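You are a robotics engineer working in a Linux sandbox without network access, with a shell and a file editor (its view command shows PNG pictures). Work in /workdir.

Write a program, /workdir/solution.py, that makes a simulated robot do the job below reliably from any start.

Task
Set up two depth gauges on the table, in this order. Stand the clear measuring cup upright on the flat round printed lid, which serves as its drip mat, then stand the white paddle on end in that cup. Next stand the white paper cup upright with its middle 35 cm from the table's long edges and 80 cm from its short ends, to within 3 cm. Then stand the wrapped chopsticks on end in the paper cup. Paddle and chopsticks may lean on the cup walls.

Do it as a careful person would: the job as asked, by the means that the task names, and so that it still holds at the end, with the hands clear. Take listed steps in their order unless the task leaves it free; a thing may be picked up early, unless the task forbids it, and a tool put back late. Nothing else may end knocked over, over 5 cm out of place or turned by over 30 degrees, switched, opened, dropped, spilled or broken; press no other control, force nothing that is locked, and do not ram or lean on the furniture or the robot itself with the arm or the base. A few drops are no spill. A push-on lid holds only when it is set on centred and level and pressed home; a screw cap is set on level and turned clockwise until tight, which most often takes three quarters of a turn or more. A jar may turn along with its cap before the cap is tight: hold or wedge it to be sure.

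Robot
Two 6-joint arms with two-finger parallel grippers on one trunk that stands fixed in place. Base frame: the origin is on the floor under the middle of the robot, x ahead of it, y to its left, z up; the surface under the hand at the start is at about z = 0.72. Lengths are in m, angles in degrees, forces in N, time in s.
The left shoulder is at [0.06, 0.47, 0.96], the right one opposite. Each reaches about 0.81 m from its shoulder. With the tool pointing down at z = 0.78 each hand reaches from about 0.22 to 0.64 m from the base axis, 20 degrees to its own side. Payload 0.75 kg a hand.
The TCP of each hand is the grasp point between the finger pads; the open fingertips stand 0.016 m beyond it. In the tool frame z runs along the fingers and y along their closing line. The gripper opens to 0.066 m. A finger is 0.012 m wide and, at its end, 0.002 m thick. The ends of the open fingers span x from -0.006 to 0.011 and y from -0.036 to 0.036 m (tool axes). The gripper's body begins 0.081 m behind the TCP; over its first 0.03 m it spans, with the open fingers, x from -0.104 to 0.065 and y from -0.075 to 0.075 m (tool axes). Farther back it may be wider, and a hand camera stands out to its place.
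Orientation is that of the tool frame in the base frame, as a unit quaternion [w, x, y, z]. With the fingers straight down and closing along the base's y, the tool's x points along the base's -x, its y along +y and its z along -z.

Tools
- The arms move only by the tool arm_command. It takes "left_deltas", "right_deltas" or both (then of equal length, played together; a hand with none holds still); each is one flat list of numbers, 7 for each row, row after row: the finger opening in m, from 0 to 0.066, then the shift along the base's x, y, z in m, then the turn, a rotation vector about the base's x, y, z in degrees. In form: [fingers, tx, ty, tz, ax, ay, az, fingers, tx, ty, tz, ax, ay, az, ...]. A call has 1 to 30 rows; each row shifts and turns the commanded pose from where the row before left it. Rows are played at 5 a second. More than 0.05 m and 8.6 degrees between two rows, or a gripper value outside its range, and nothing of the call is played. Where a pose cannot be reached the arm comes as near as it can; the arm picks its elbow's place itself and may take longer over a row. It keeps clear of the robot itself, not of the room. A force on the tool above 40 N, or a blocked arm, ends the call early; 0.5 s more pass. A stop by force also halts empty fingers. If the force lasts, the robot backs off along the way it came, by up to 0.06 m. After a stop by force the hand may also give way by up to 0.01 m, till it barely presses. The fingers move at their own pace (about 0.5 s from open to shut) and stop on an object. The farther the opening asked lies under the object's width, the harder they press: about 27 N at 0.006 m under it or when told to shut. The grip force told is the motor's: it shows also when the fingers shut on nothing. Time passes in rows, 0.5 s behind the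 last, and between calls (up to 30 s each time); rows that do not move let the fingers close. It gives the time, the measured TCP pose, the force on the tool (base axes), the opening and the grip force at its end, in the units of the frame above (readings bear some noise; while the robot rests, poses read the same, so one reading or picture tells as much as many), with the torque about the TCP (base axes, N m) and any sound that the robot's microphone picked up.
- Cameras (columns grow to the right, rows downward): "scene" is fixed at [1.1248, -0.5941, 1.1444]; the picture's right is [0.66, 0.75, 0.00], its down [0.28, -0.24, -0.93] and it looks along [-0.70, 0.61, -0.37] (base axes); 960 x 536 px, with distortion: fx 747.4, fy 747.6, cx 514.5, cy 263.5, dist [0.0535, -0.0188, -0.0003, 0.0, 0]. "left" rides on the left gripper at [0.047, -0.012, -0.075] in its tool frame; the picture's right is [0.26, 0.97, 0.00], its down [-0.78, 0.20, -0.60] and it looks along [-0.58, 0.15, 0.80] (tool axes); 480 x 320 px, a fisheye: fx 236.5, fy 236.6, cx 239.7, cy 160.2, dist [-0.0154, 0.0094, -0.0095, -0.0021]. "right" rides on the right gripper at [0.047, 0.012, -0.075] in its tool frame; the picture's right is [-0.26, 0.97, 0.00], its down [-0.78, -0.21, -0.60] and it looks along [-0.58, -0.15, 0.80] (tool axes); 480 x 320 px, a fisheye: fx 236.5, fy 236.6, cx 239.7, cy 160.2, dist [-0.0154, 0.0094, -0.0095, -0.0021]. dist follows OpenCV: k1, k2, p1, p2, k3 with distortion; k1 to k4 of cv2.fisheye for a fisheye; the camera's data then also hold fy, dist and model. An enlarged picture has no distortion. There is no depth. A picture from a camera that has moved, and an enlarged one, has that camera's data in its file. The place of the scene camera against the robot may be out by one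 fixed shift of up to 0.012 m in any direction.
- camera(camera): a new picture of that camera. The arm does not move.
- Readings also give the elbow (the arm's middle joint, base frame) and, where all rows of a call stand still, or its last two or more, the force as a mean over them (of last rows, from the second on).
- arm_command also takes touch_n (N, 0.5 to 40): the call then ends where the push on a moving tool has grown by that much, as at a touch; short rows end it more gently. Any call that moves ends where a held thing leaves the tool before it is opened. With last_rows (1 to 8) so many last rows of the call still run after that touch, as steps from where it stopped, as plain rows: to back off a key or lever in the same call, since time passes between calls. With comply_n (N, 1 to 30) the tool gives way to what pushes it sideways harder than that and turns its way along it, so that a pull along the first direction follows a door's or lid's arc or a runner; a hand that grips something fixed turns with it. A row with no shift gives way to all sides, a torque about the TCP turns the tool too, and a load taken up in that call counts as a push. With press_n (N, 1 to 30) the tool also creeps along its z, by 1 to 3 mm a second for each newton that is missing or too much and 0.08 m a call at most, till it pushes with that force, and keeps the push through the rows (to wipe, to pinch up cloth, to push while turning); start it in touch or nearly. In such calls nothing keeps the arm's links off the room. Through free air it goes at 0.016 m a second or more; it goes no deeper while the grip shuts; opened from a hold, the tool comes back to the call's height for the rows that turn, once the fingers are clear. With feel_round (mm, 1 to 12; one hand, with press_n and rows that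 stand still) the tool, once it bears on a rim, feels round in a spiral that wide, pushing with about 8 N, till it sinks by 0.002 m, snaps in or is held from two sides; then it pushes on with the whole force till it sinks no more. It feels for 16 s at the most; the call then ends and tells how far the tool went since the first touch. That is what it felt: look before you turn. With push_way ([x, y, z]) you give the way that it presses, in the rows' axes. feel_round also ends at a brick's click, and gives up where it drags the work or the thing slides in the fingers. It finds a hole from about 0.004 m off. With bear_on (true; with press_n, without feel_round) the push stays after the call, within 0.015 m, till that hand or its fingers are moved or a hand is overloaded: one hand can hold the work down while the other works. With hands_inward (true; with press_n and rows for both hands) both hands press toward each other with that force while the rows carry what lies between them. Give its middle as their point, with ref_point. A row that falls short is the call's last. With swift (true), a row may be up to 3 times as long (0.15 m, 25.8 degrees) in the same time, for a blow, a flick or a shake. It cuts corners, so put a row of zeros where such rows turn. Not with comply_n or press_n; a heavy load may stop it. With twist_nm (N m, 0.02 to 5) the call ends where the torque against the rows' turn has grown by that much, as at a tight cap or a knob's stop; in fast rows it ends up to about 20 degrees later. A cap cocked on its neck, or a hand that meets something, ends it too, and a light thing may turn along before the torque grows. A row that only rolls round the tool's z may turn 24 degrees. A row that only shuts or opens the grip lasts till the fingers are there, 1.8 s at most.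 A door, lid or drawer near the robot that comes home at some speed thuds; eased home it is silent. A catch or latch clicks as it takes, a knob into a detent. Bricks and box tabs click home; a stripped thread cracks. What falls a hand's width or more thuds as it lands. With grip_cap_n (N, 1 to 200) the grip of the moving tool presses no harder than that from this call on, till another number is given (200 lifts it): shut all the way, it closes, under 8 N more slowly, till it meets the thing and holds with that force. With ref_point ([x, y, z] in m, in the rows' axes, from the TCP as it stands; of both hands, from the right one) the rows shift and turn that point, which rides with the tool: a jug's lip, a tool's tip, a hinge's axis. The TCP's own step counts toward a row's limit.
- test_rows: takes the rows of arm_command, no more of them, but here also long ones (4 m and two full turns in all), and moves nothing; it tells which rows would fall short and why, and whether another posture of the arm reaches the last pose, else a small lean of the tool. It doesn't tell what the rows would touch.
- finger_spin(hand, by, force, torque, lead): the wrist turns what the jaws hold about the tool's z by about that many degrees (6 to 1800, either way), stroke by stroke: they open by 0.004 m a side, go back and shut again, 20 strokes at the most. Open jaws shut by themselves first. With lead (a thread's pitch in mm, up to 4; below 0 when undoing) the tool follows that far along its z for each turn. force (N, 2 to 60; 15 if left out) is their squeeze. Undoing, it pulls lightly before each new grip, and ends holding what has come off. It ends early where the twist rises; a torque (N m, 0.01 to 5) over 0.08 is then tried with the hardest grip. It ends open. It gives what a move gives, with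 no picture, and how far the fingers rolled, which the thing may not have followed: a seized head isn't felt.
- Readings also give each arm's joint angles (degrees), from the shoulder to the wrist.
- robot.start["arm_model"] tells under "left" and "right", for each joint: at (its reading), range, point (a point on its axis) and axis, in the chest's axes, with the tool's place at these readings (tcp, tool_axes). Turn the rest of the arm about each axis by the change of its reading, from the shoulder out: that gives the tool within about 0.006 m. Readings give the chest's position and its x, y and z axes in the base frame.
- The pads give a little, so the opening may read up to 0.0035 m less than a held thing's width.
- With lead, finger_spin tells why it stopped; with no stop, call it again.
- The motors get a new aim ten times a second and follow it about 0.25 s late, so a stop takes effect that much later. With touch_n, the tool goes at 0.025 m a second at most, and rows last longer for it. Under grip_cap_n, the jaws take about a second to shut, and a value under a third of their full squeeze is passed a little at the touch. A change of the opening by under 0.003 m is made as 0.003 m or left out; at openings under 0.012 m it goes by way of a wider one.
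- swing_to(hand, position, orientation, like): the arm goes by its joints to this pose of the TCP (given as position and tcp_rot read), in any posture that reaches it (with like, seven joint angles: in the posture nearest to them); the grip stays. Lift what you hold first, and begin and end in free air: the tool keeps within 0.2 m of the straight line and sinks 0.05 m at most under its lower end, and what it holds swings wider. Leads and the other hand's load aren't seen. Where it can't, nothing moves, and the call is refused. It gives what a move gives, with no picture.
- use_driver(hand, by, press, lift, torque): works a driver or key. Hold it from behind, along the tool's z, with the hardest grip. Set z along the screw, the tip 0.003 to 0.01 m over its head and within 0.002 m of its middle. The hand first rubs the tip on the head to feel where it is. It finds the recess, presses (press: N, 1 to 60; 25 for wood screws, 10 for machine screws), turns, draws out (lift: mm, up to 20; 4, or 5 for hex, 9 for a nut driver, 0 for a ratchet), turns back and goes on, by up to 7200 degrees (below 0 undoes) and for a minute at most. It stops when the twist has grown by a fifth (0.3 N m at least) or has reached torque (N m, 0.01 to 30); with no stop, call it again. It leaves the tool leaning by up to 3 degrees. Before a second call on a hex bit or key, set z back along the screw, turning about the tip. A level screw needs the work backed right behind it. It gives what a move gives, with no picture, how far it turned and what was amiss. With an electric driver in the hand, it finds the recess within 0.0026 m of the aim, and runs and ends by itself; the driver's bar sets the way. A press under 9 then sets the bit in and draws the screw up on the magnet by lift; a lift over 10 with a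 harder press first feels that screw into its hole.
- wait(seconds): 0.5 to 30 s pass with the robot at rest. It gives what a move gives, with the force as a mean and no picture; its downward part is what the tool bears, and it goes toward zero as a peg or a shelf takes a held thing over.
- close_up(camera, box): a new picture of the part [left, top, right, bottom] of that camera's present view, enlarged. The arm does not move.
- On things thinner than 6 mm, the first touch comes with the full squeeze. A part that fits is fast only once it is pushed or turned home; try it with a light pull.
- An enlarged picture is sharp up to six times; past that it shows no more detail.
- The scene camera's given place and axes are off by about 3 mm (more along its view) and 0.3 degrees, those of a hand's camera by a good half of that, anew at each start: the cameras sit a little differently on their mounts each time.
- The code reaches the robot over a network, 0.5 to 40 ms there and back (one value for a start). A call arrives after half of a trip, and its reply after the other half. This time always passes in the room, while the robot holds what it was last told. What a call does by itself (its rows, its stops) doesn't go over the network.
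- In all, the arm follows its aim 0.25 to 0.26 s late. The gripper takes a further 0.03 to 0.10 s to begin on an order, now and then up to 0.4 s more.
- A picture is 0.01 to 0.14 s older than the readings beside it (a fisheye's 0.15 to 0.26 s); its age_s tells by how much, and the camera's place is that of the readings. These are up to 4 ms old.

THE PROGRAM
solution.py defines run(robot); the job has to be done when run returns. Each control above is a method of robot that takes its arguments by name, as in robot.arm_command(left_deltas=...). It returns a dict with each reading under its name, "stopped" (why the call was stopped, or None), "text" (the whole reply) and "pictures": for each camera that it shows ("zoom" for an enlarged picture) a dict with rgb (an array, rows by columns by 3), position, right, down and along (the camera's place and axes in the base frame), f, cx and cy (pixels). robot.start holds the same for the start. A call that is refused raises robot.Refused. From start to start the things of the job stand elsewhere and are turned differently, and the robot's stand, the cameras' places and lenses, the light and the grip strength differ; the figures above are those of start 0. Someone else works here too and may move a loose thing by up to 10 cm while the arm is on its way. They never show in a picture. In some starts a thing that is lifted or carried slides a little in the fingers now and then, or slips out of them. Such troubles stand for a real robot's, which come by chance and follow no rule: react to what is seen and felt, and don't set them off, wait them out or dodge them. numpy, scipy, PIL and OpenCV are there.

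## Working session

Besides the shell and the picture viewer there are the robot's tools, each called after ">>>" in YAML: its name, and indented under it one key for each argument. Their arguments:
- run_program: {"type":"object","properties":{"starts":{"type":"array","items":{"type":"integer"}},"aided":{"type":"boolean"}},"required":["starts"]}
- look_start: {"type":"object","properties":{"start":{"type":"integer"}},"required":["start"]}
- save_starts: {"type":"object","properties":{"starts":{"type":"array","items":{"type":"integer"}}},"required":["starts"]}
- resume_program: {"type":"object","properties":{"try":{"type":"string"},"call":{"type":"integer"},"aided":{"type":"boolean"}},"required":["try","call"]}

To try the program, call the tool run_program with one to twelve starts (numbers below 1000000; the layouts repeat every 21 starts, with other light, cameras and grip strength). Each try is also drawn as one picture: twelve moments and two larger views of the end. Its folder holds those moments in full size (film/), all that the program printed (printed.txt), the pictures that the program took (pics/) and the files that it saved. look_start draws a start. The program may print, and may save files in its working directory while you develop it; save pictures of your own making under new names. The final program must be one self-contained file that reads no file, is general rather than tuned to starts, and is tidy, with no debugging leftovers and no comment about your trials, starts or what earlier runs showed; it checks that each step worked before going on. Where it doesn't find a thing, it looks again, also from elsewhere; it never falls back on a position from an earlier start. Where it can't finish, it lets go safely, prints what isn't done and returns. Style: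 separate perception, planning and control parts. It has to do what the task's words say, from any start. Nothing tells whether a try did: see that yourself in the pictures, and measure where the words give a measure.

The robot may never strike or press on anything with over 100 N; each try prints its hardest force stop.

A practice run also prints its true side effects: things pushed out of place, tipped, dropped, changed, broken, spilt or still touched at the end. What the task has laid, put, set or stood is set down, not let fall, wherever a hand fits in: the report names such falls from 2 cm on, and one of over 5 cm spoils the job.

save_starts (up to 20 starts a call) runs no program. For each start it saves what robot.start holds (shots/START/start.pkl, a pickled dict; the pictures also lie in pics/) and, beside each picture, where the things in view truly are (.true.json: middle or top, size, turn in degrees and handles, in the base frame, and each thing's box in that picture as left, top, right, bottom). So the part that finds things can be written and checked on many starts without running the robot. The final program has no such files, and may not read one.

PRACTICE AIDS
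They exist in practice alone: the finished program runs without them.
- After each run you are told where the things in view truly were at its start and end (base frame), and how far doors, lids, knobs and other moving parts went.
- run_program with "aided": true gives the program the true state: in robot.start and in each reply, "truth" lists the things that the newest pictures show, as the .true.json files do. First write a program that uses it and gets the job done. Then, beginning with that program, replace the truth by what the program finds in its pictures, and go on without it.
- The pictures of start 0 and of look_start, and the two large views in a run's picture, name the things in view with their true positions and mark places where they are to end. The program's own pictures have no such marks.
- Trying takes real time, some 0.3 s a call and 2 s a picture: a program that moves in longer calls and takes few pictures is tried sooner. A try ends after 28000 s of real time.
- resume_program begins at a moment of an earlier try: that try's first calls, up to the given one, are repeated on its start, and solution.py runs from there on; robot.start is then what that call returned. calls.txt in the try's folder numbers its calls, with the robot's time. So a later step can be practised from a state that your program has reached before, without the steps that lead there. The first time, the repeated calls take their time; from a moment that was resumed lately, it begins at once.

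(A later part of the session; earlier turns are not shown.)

View /workdir/dev/m0.png

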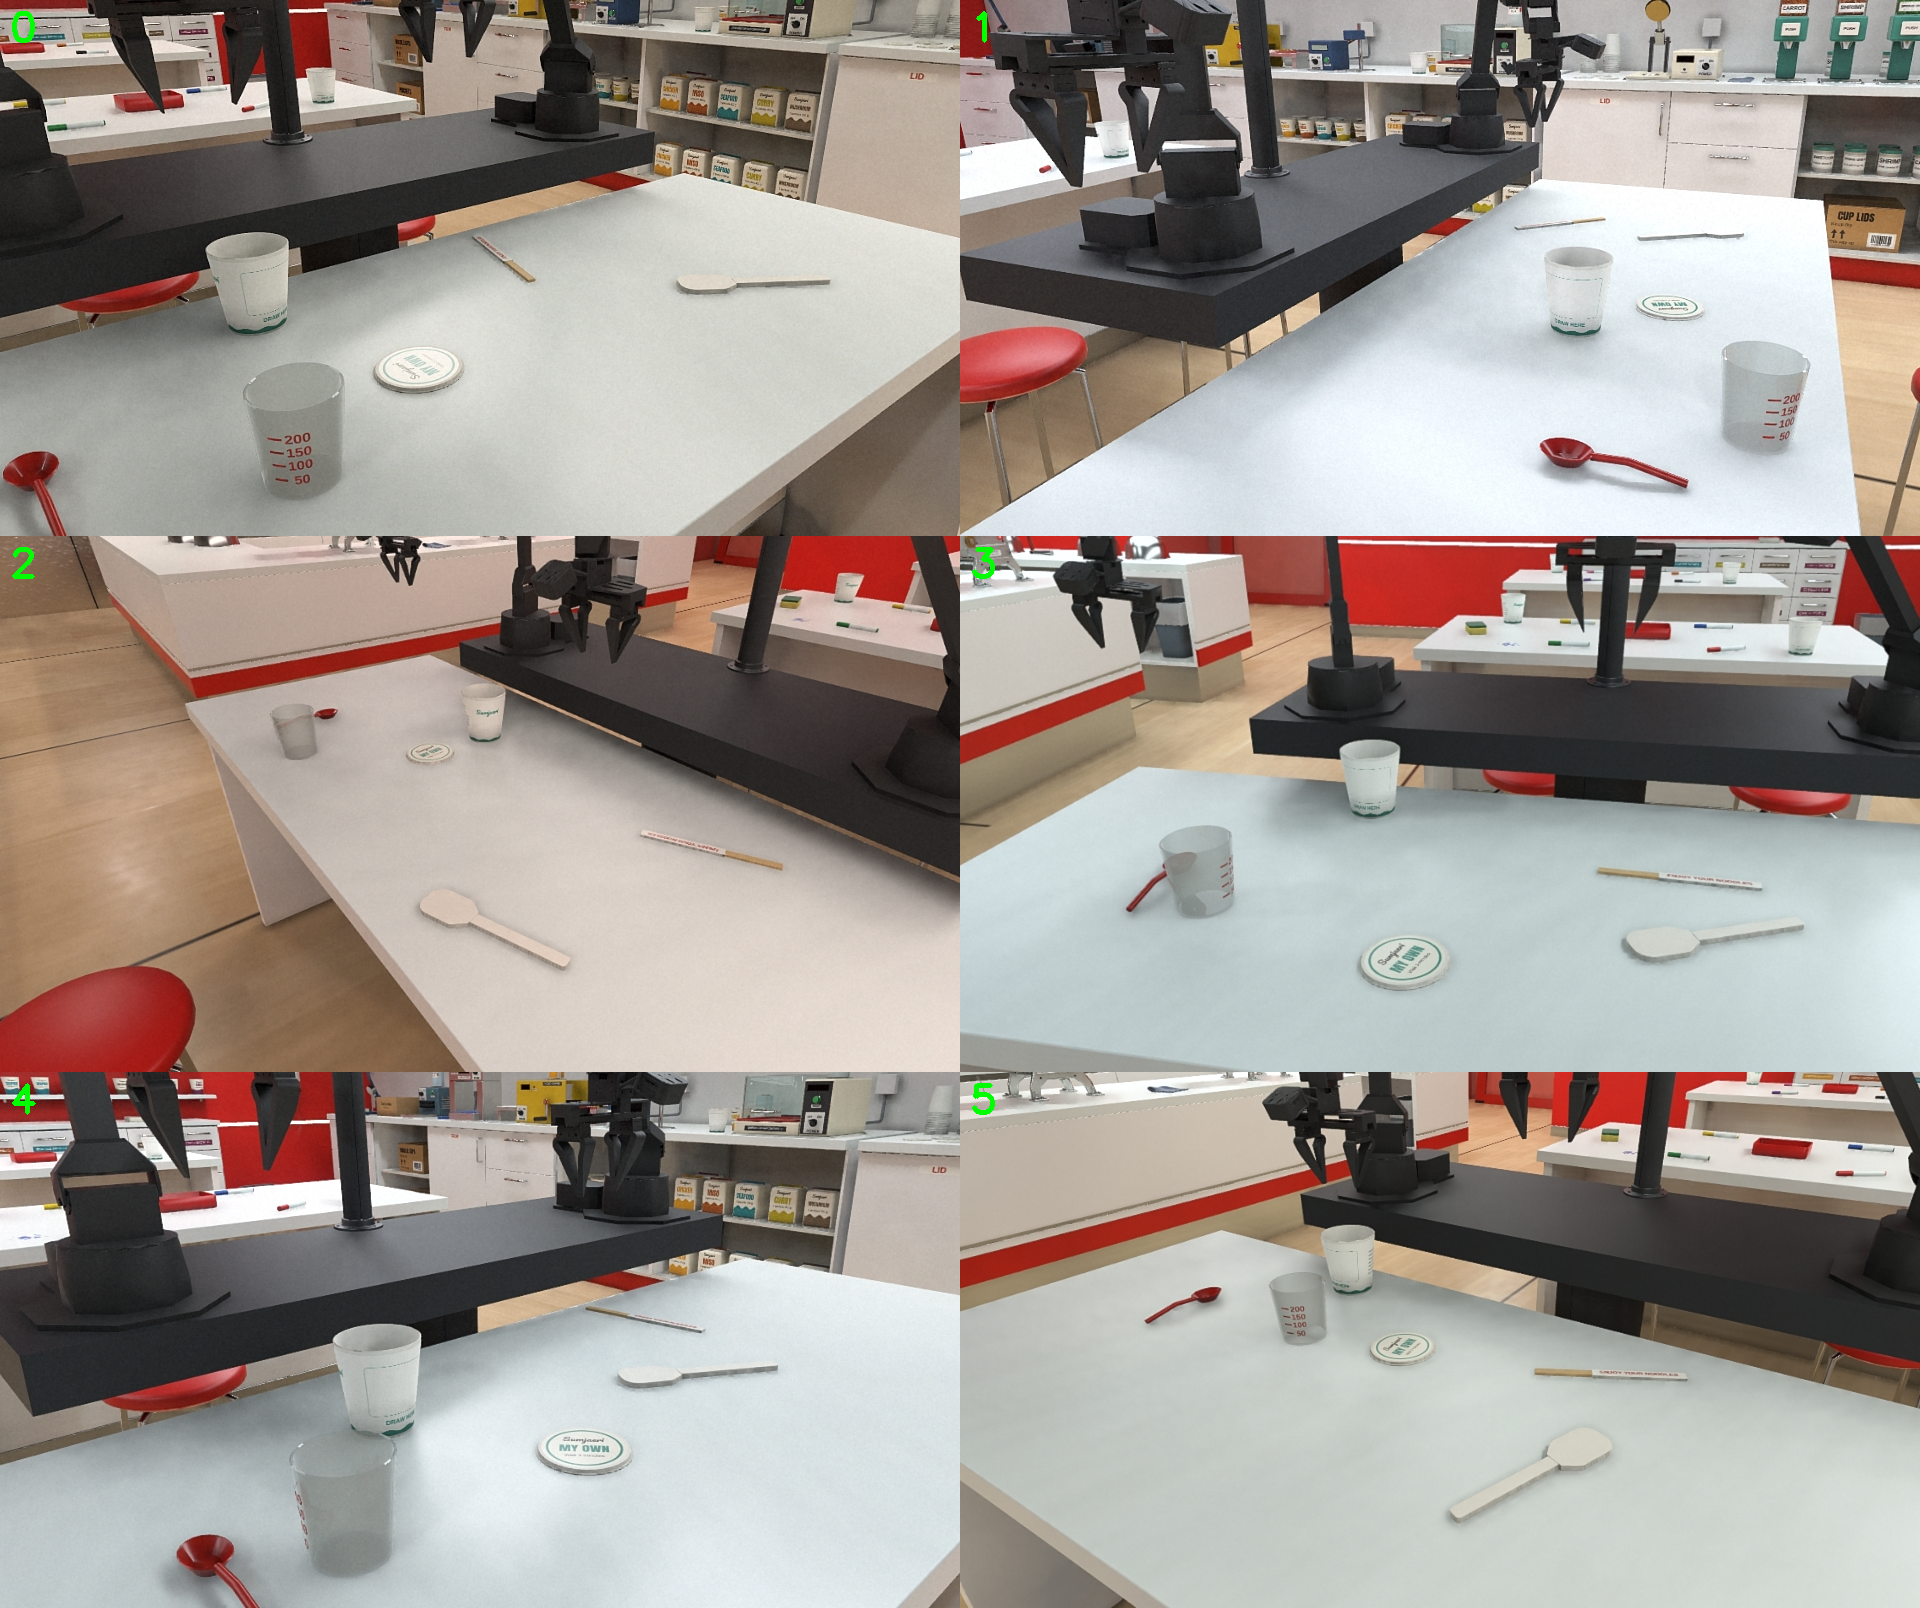

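View /workdir/dev/m1.png

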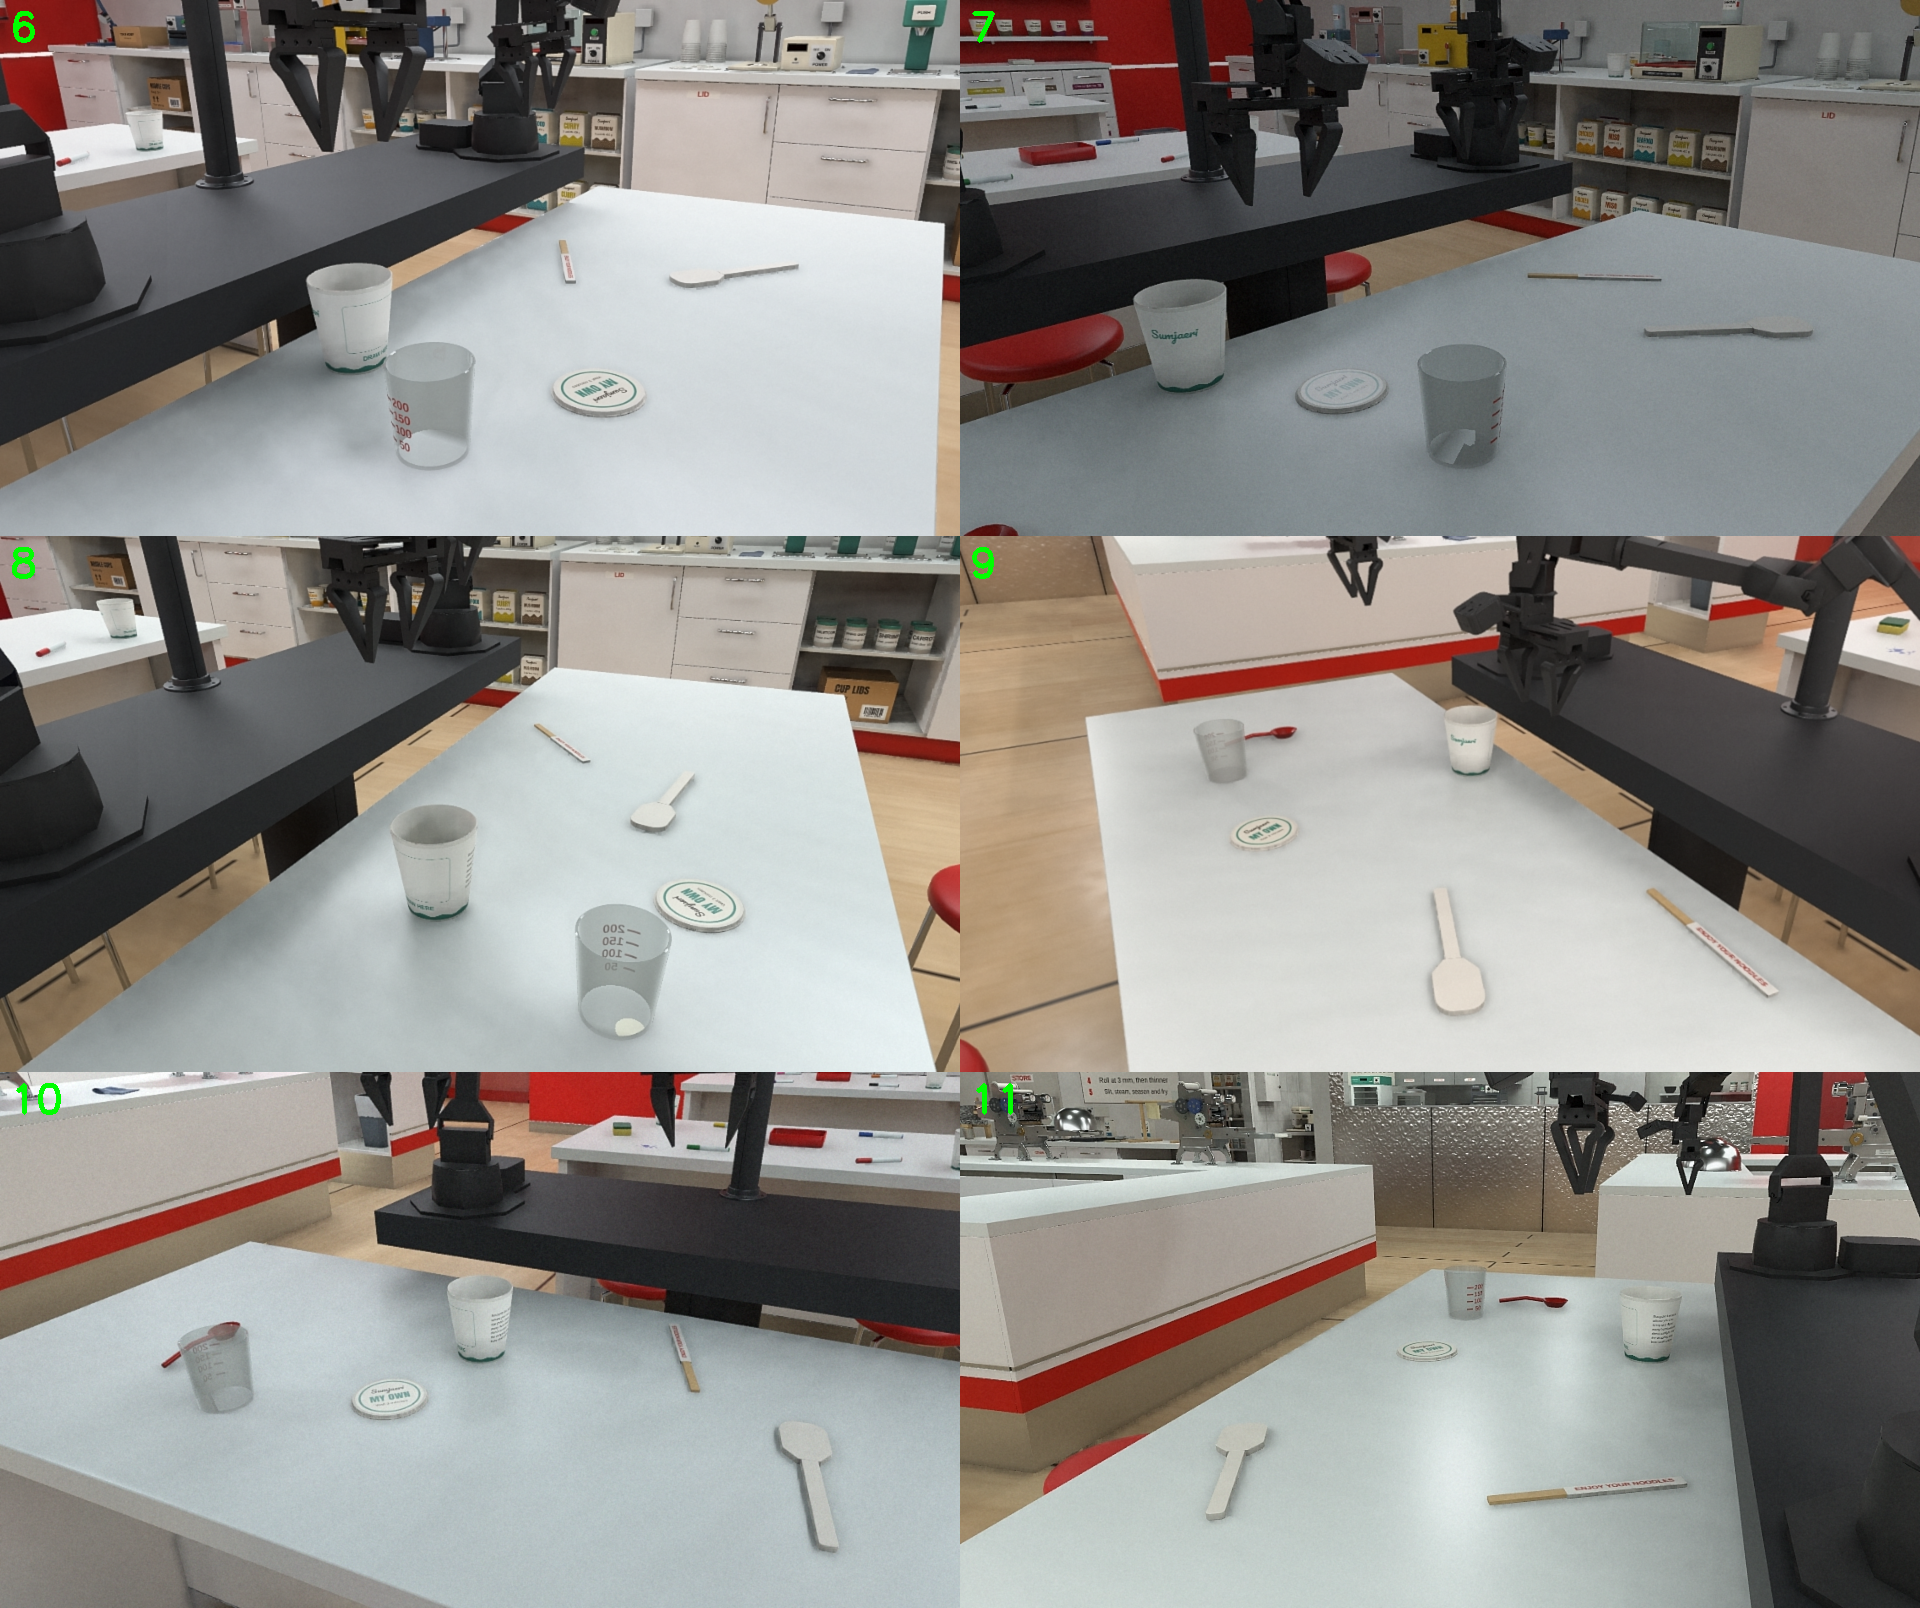

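View /workdir/dev/m2.png

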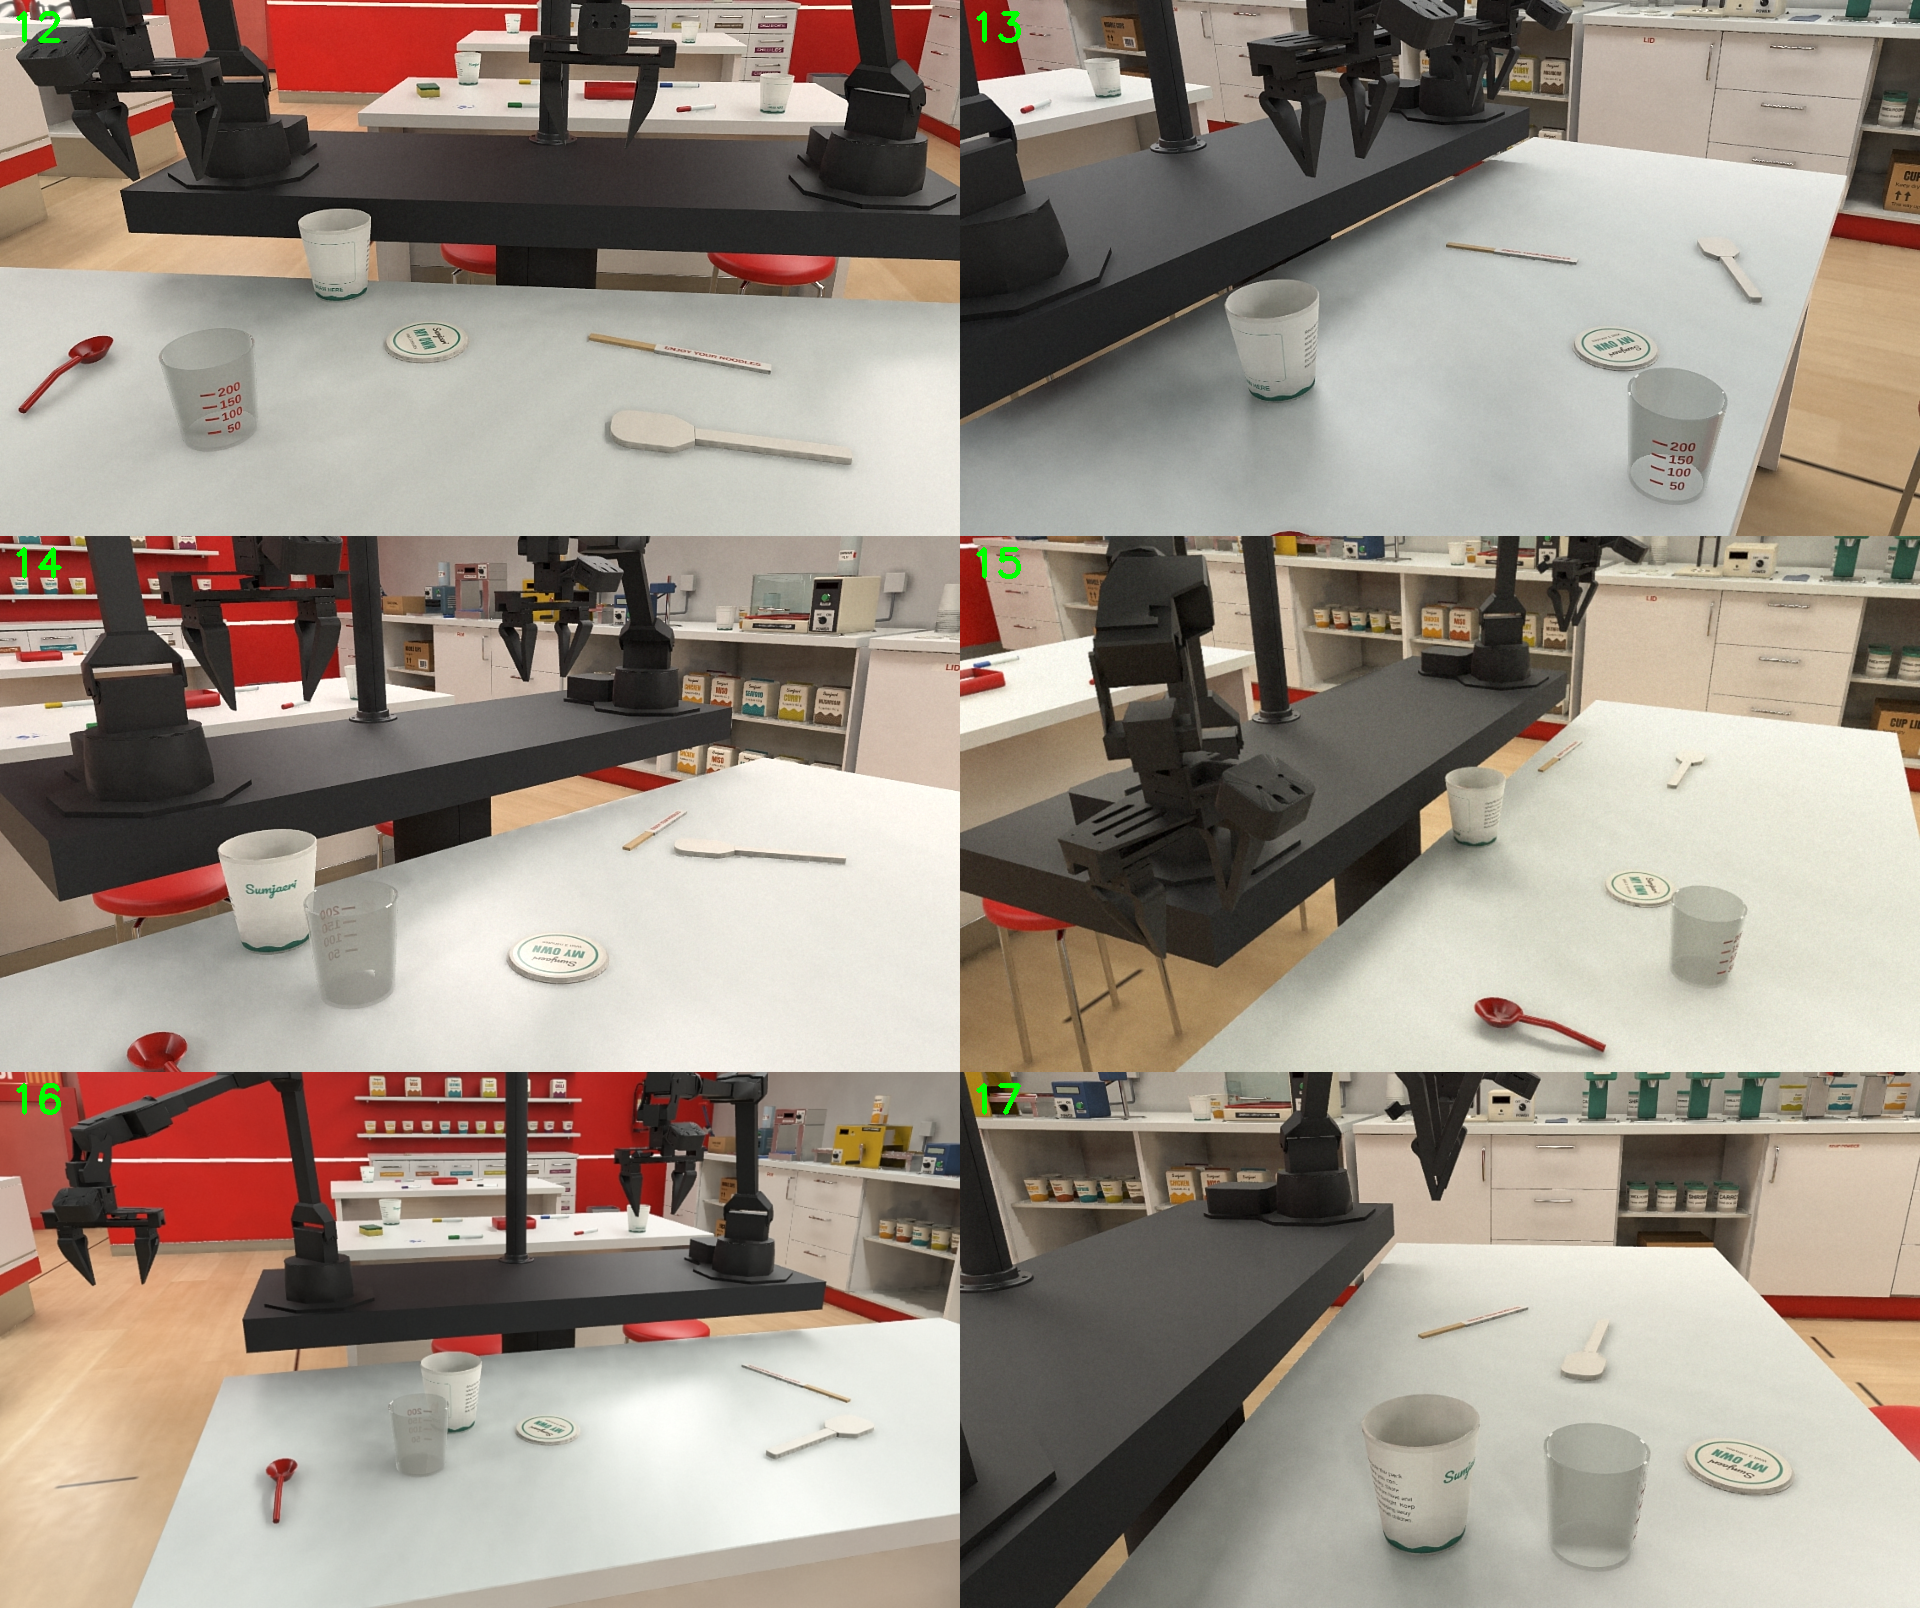

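View /workdir/dev/m3.png

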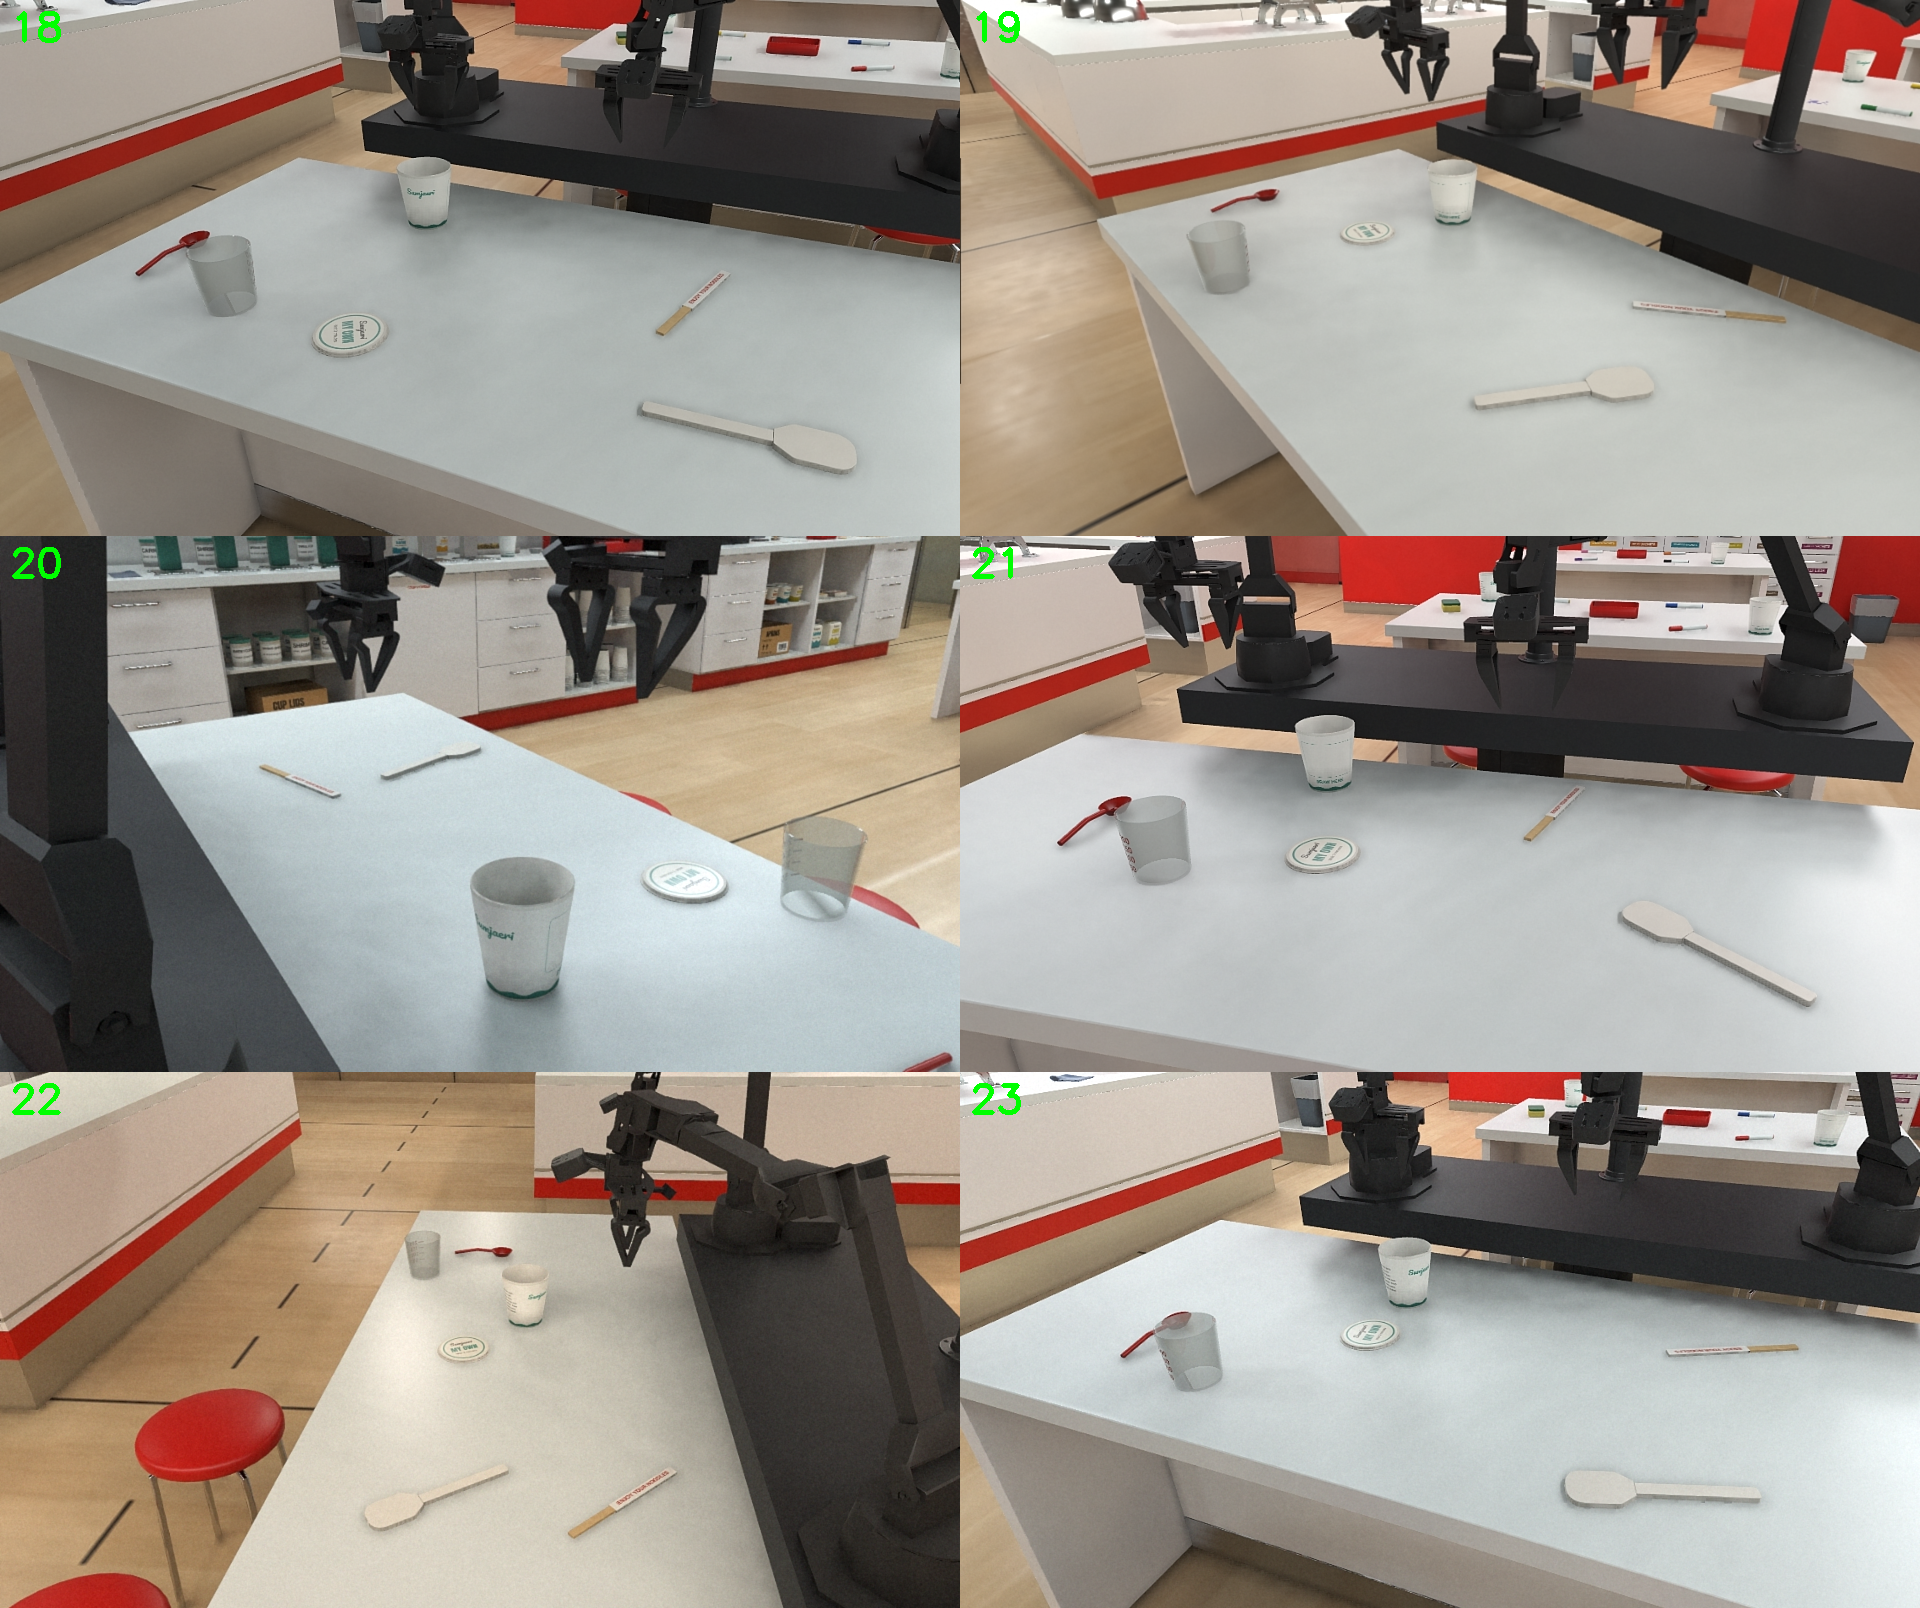

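```bash
cd /workdir; cat > solution.py <<'EOF'
import pickle, time, numpy as np
from scipy.spatial.transform import Rotation as Rot
def run(robot):
    log=[('start',{},robot.start)]
    def call(name,**kw):
        t=time.time()
        try:
            r=getattr(robot,name)(**kw)
        except robot.Refused as e:
            print('REFUSED',name,e); return None
        log.append((name,kw,r))
        print('---',name,{k:v for k,v in kw.items() if 'deltas' not in k},'%.1fs'%(time.time()-t),{k:v['rgb'].shape for k,v in r.get('pictures',{}).items()})
        return r
    print([m for m in dir(robot) if not m.startswith('_')])
    print(robot.start['truth'])
    r=call('camera',camera='scene')
    print(r['text'], r.keys(), r['truth'])
    boxes={'m':[242, 362, 345, 501],'l':[373, 345, 465, 394],'p':[676, 274, 831, 295],'c':[205, 232, 289, 336],'s':[472, 234, 536, 283]}
    for k,b in boxes.items():
        r=call('close_up',camera='scene',box=[b[0]-15,b[1]-15,b[2]+15,b[3]+15])
        print({a:b for a,b in r['pictures']['zoom'].items() if a!='rgb'})
    print(r['text'])
    r=call('close_up',camera='right',box=[200,130,320,240])
    print({a:b for a,b in r['pictures']['zoom'].items() if a!='rgb'})
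    r=call('close_up',camera='left',box=[0,0,480,320])
    if r: print({a:b for a,b in r['pictures']['zoom'].items() if a!='rgb'})
    r=call('test_rows',left_deltas=[0.066,0.5,0,0,0,0,0]); print(r)
    r=call('arm_command',left_deltas=[0.04,0.022,0.03,-0.018,0,0,0]*10, right_deltas=[0.04,0.012,0.0,-0.014,0,0,0]*10); print(r['text'],r.keys())
    r=call('wait',seconds=1); print(r['text'])
    call('camera',camera='left');call('camera',camera='right');call('camera',camera='scene')
    call('close_up',camera='left',box=[80,0,400,320]);call('close_up',camera='right',box=[80,0,400,320])
    r=call('arm_command',left_deltas=[0.0,0,0,-0.01,0,0,0]*10); print(r['text'])
    for i in range(14):
        r=call('arm_command',left_deltas=[0.0,0,0,-0.003,0,0,0]+[0,0,0,0,0,0,0]*2); print(r['t'],r['left_position'],r['left_tcp_rot'],r['left_contact_force'],r['left_moment'],r['stopped'])
        if r['left_contact_force'][2]>15: break
    call('camera',camera='left');call('camera',camera='scene')
    call('close_up',camera='scene',box=[560,170,760,310])
    r=call('arm_command',left_deltas=[0.0,0,0,0.01,0,0,0]*10); print(r['text'])
    pickle.dump(log,open('log.pkl','wb'))
EOF
```

```text
(no output)
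```

>>> run_program:
  starts: [0]
  aided: true

```text
start 0: the program ran to its end; ended at 25 s after 34 calls; force stops 0; side effects: none; picture: runs/003_start0/film.png
truly, at the start (base frame, m): measuring cup middle [0.588, -0.372, 0.765], turned 52.0 degrees; moulded cup lid middle [0.499, -0.19, 0.722], turned -179.0 degrees; mixing paddle middle [0.605, 0.312, 0.724], turned -125.0 degrees; beaker top [0.588, -0.372, 0.724], turned 52.0 degrees; paper cup middle [0.27, -0.278, 0.773], turned 115.0 degrees; first drawing table top [0.5, -0.05, 0.72], turned -180.0 degrees; wrapped chopsticks middle [0.293, 0.104, 0.722], turned 164.0 degrees; line cup top [0.27, -0.278, 0.724], turned 115.0 degrees; soup spoon middle [0.487, -0.55, 0.726], turned 180.0 degrees
truly, at the end (base frame, m): measuring cup middle [0.588, -0.372, 0.765], turned 52.0 degrees; moulded cup lid middle [0.499, -0.19, 0.722], turned -179.0 degrees; mixing paddle middle [0.605, 0.312, 0.724], turned -125.0 degrees; beaker top [0.588, -0.372, 0.724], turned 52.0 degrees; paper cup middle [0.27, -0.278, 0.773], turned 115.0 degrees; first drawing table top [0.5, -0.05, 0.72], turned -180.0 degrees; wrapped chopsticks middle [0.293, 0.104, 0.722], turned 164.0 degrees; line cup top [0.27, -0.278, 0.724], turned 115.0 degrees; soup spoon middle [0.487, -0.55, 0.726], turned 180.0 degrees
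} 2.6s {}
9.6 [0.5068, 0.3172, 0.7613] [-0.002, 0.0, 1.0, -0.003] [4.0, -1.9, 5.0] [0.09, 0.33, 0.04] None
--- arm_command {} 2.8s {}
10.7 [0.5064, 0.3179, 0.7581] [-0.004, 0.0, 1.0, -0.002] [-0.3, -1.3, 5.8] [0.13, 0.26, 0.03] None
--- arm_command {} 2.9s {}
11.8 [0.5055, 0.3181, 0.7533] [-0.006, 0.0, 1.0, -0.001] [-5.4, 0.4, 5.2] [0.15, 0.32, 0.01] None
--- arm_command {} 3.0s {}
12.9 [0.5056, 0.3183, 0.7507] [-0.005, 0.0, 1.0, -0.001] [-5.4, 1.6, 5.3] [0.03, 0.21, 0.05] None
--- arm_command {} 2.7s {}
14.1 [0.5057, 0.3183, 0.7486] [-0.004, 0.0, 1.0, -0.001] [-2.9, 1.1, 4.9] [0.11, 0.28, -0.01] None
--- arm_command {} 3.5s {}
15.2 [0.5056, 0.318, 0.7448] [-0.005, 0.0, 1.0, -0.001] [-4.7, 0.8, 5.9] [0.09, 0.33, 0.01] None
--- arm_command {} 3.6s {}
16.3 [0.5053, 0.3183, 0.7418] [-0.005, 0.0, 1.0, -0.001] [-3.6, 0.8, 5.1] [0.11, 0.31, 0.02] None
--- arm_command {} 3.6s {}
17.4 [0.5045, 0.3185, 0.738] [-0.006, 0.0, 1.0, -0.001] [-8.2, 2.4, 4.8] [0.07, 0.21, 0.02] None
--- arm_command {} 2.5s {}
18.6 [0.505, 0.3185, 0.7366] [-0.005, 0.0, 1.0, -0.001] [-7.3, 2.0, 8.0] [0.07, 0.28, 0.02] None
--- arm_command {} 2.7s {}
19.7 [0.505, 0.3185, 0.7365] [-0.005, 0.0, 1.0, -0.001] [-10.5, 3.6, 11.8] [0.11, 0.35, 0.04] None
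--- arm_command {} 3.6s {}
20.8 [0.5051, 0.3186, 0.7364] [-0.005, 0.0, 1.0, -0.001] [-10.1, 2.4, 14.8] [0.09, 0.45, 0.07] None
--- arm_command {} 2.4s {}
21.9 [0.5052, 0.3186, 0.7363] [-0.005, 0.0, 1.0, -0.001] [-13.1, 5.3, 20.3] [0.15, 0.48, 0.06] None
--- camera {'camera': 'left'} 1.1s {'left': (320, 480, 3)}
--- camera {'camera': 'scene'} 1.1s {'scene': (536, 960, 3)}
--- close_up {'camera': 'scene', 'box': [560, 170, 760, 310]} 1.2s {'zoom': (538, 960, 3)}
--- arm_command {} 6.2s {}
t: 24.6
left_position: [0.4997, 0.3199, 0.8065]
left_tcp_rot: [-0.024, 0.0, 1.0, 0.005]
left_contact_force: [-1.8, 0.4, -8.2]
left_moment: [-0.12, -0.26, 0.02]
left_gripper_width: 0.0
left_grip_force: 21.3
left_joint angles: [18.7, 35.6, 0.0, 87.5, 0.4, 59.8, 18.4]
left_elbow: [0.271, 0.3979, 1.169]
right_position: [0.4912, -0.3414, 0.8856]
right_tcp_rot: [-0.003, -0.001, 1.0, -0.002]
right_contact_force: [-13.9, -3.3, 1.4]
right_moment: [-0.17, 0.38, -0.04]
right_gripper_width: 0.04
right_grip_force: 0.0
right_joint angles: [16.7, 24.4, 0.0, 89.9, -0.1, 66.2, 16.5]
right_elbow: [0.231, -0.4191, 1.209]
left joints allow a turn about the tool's z of: [190.0, -150.0]
chest position: [0.0, 0.0001, 0.9601]
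chest axes: [[1.0, 0.0, 0.0], [0.0, 1.0, 0.0], [0.0, 0.0, 1.0]]
```

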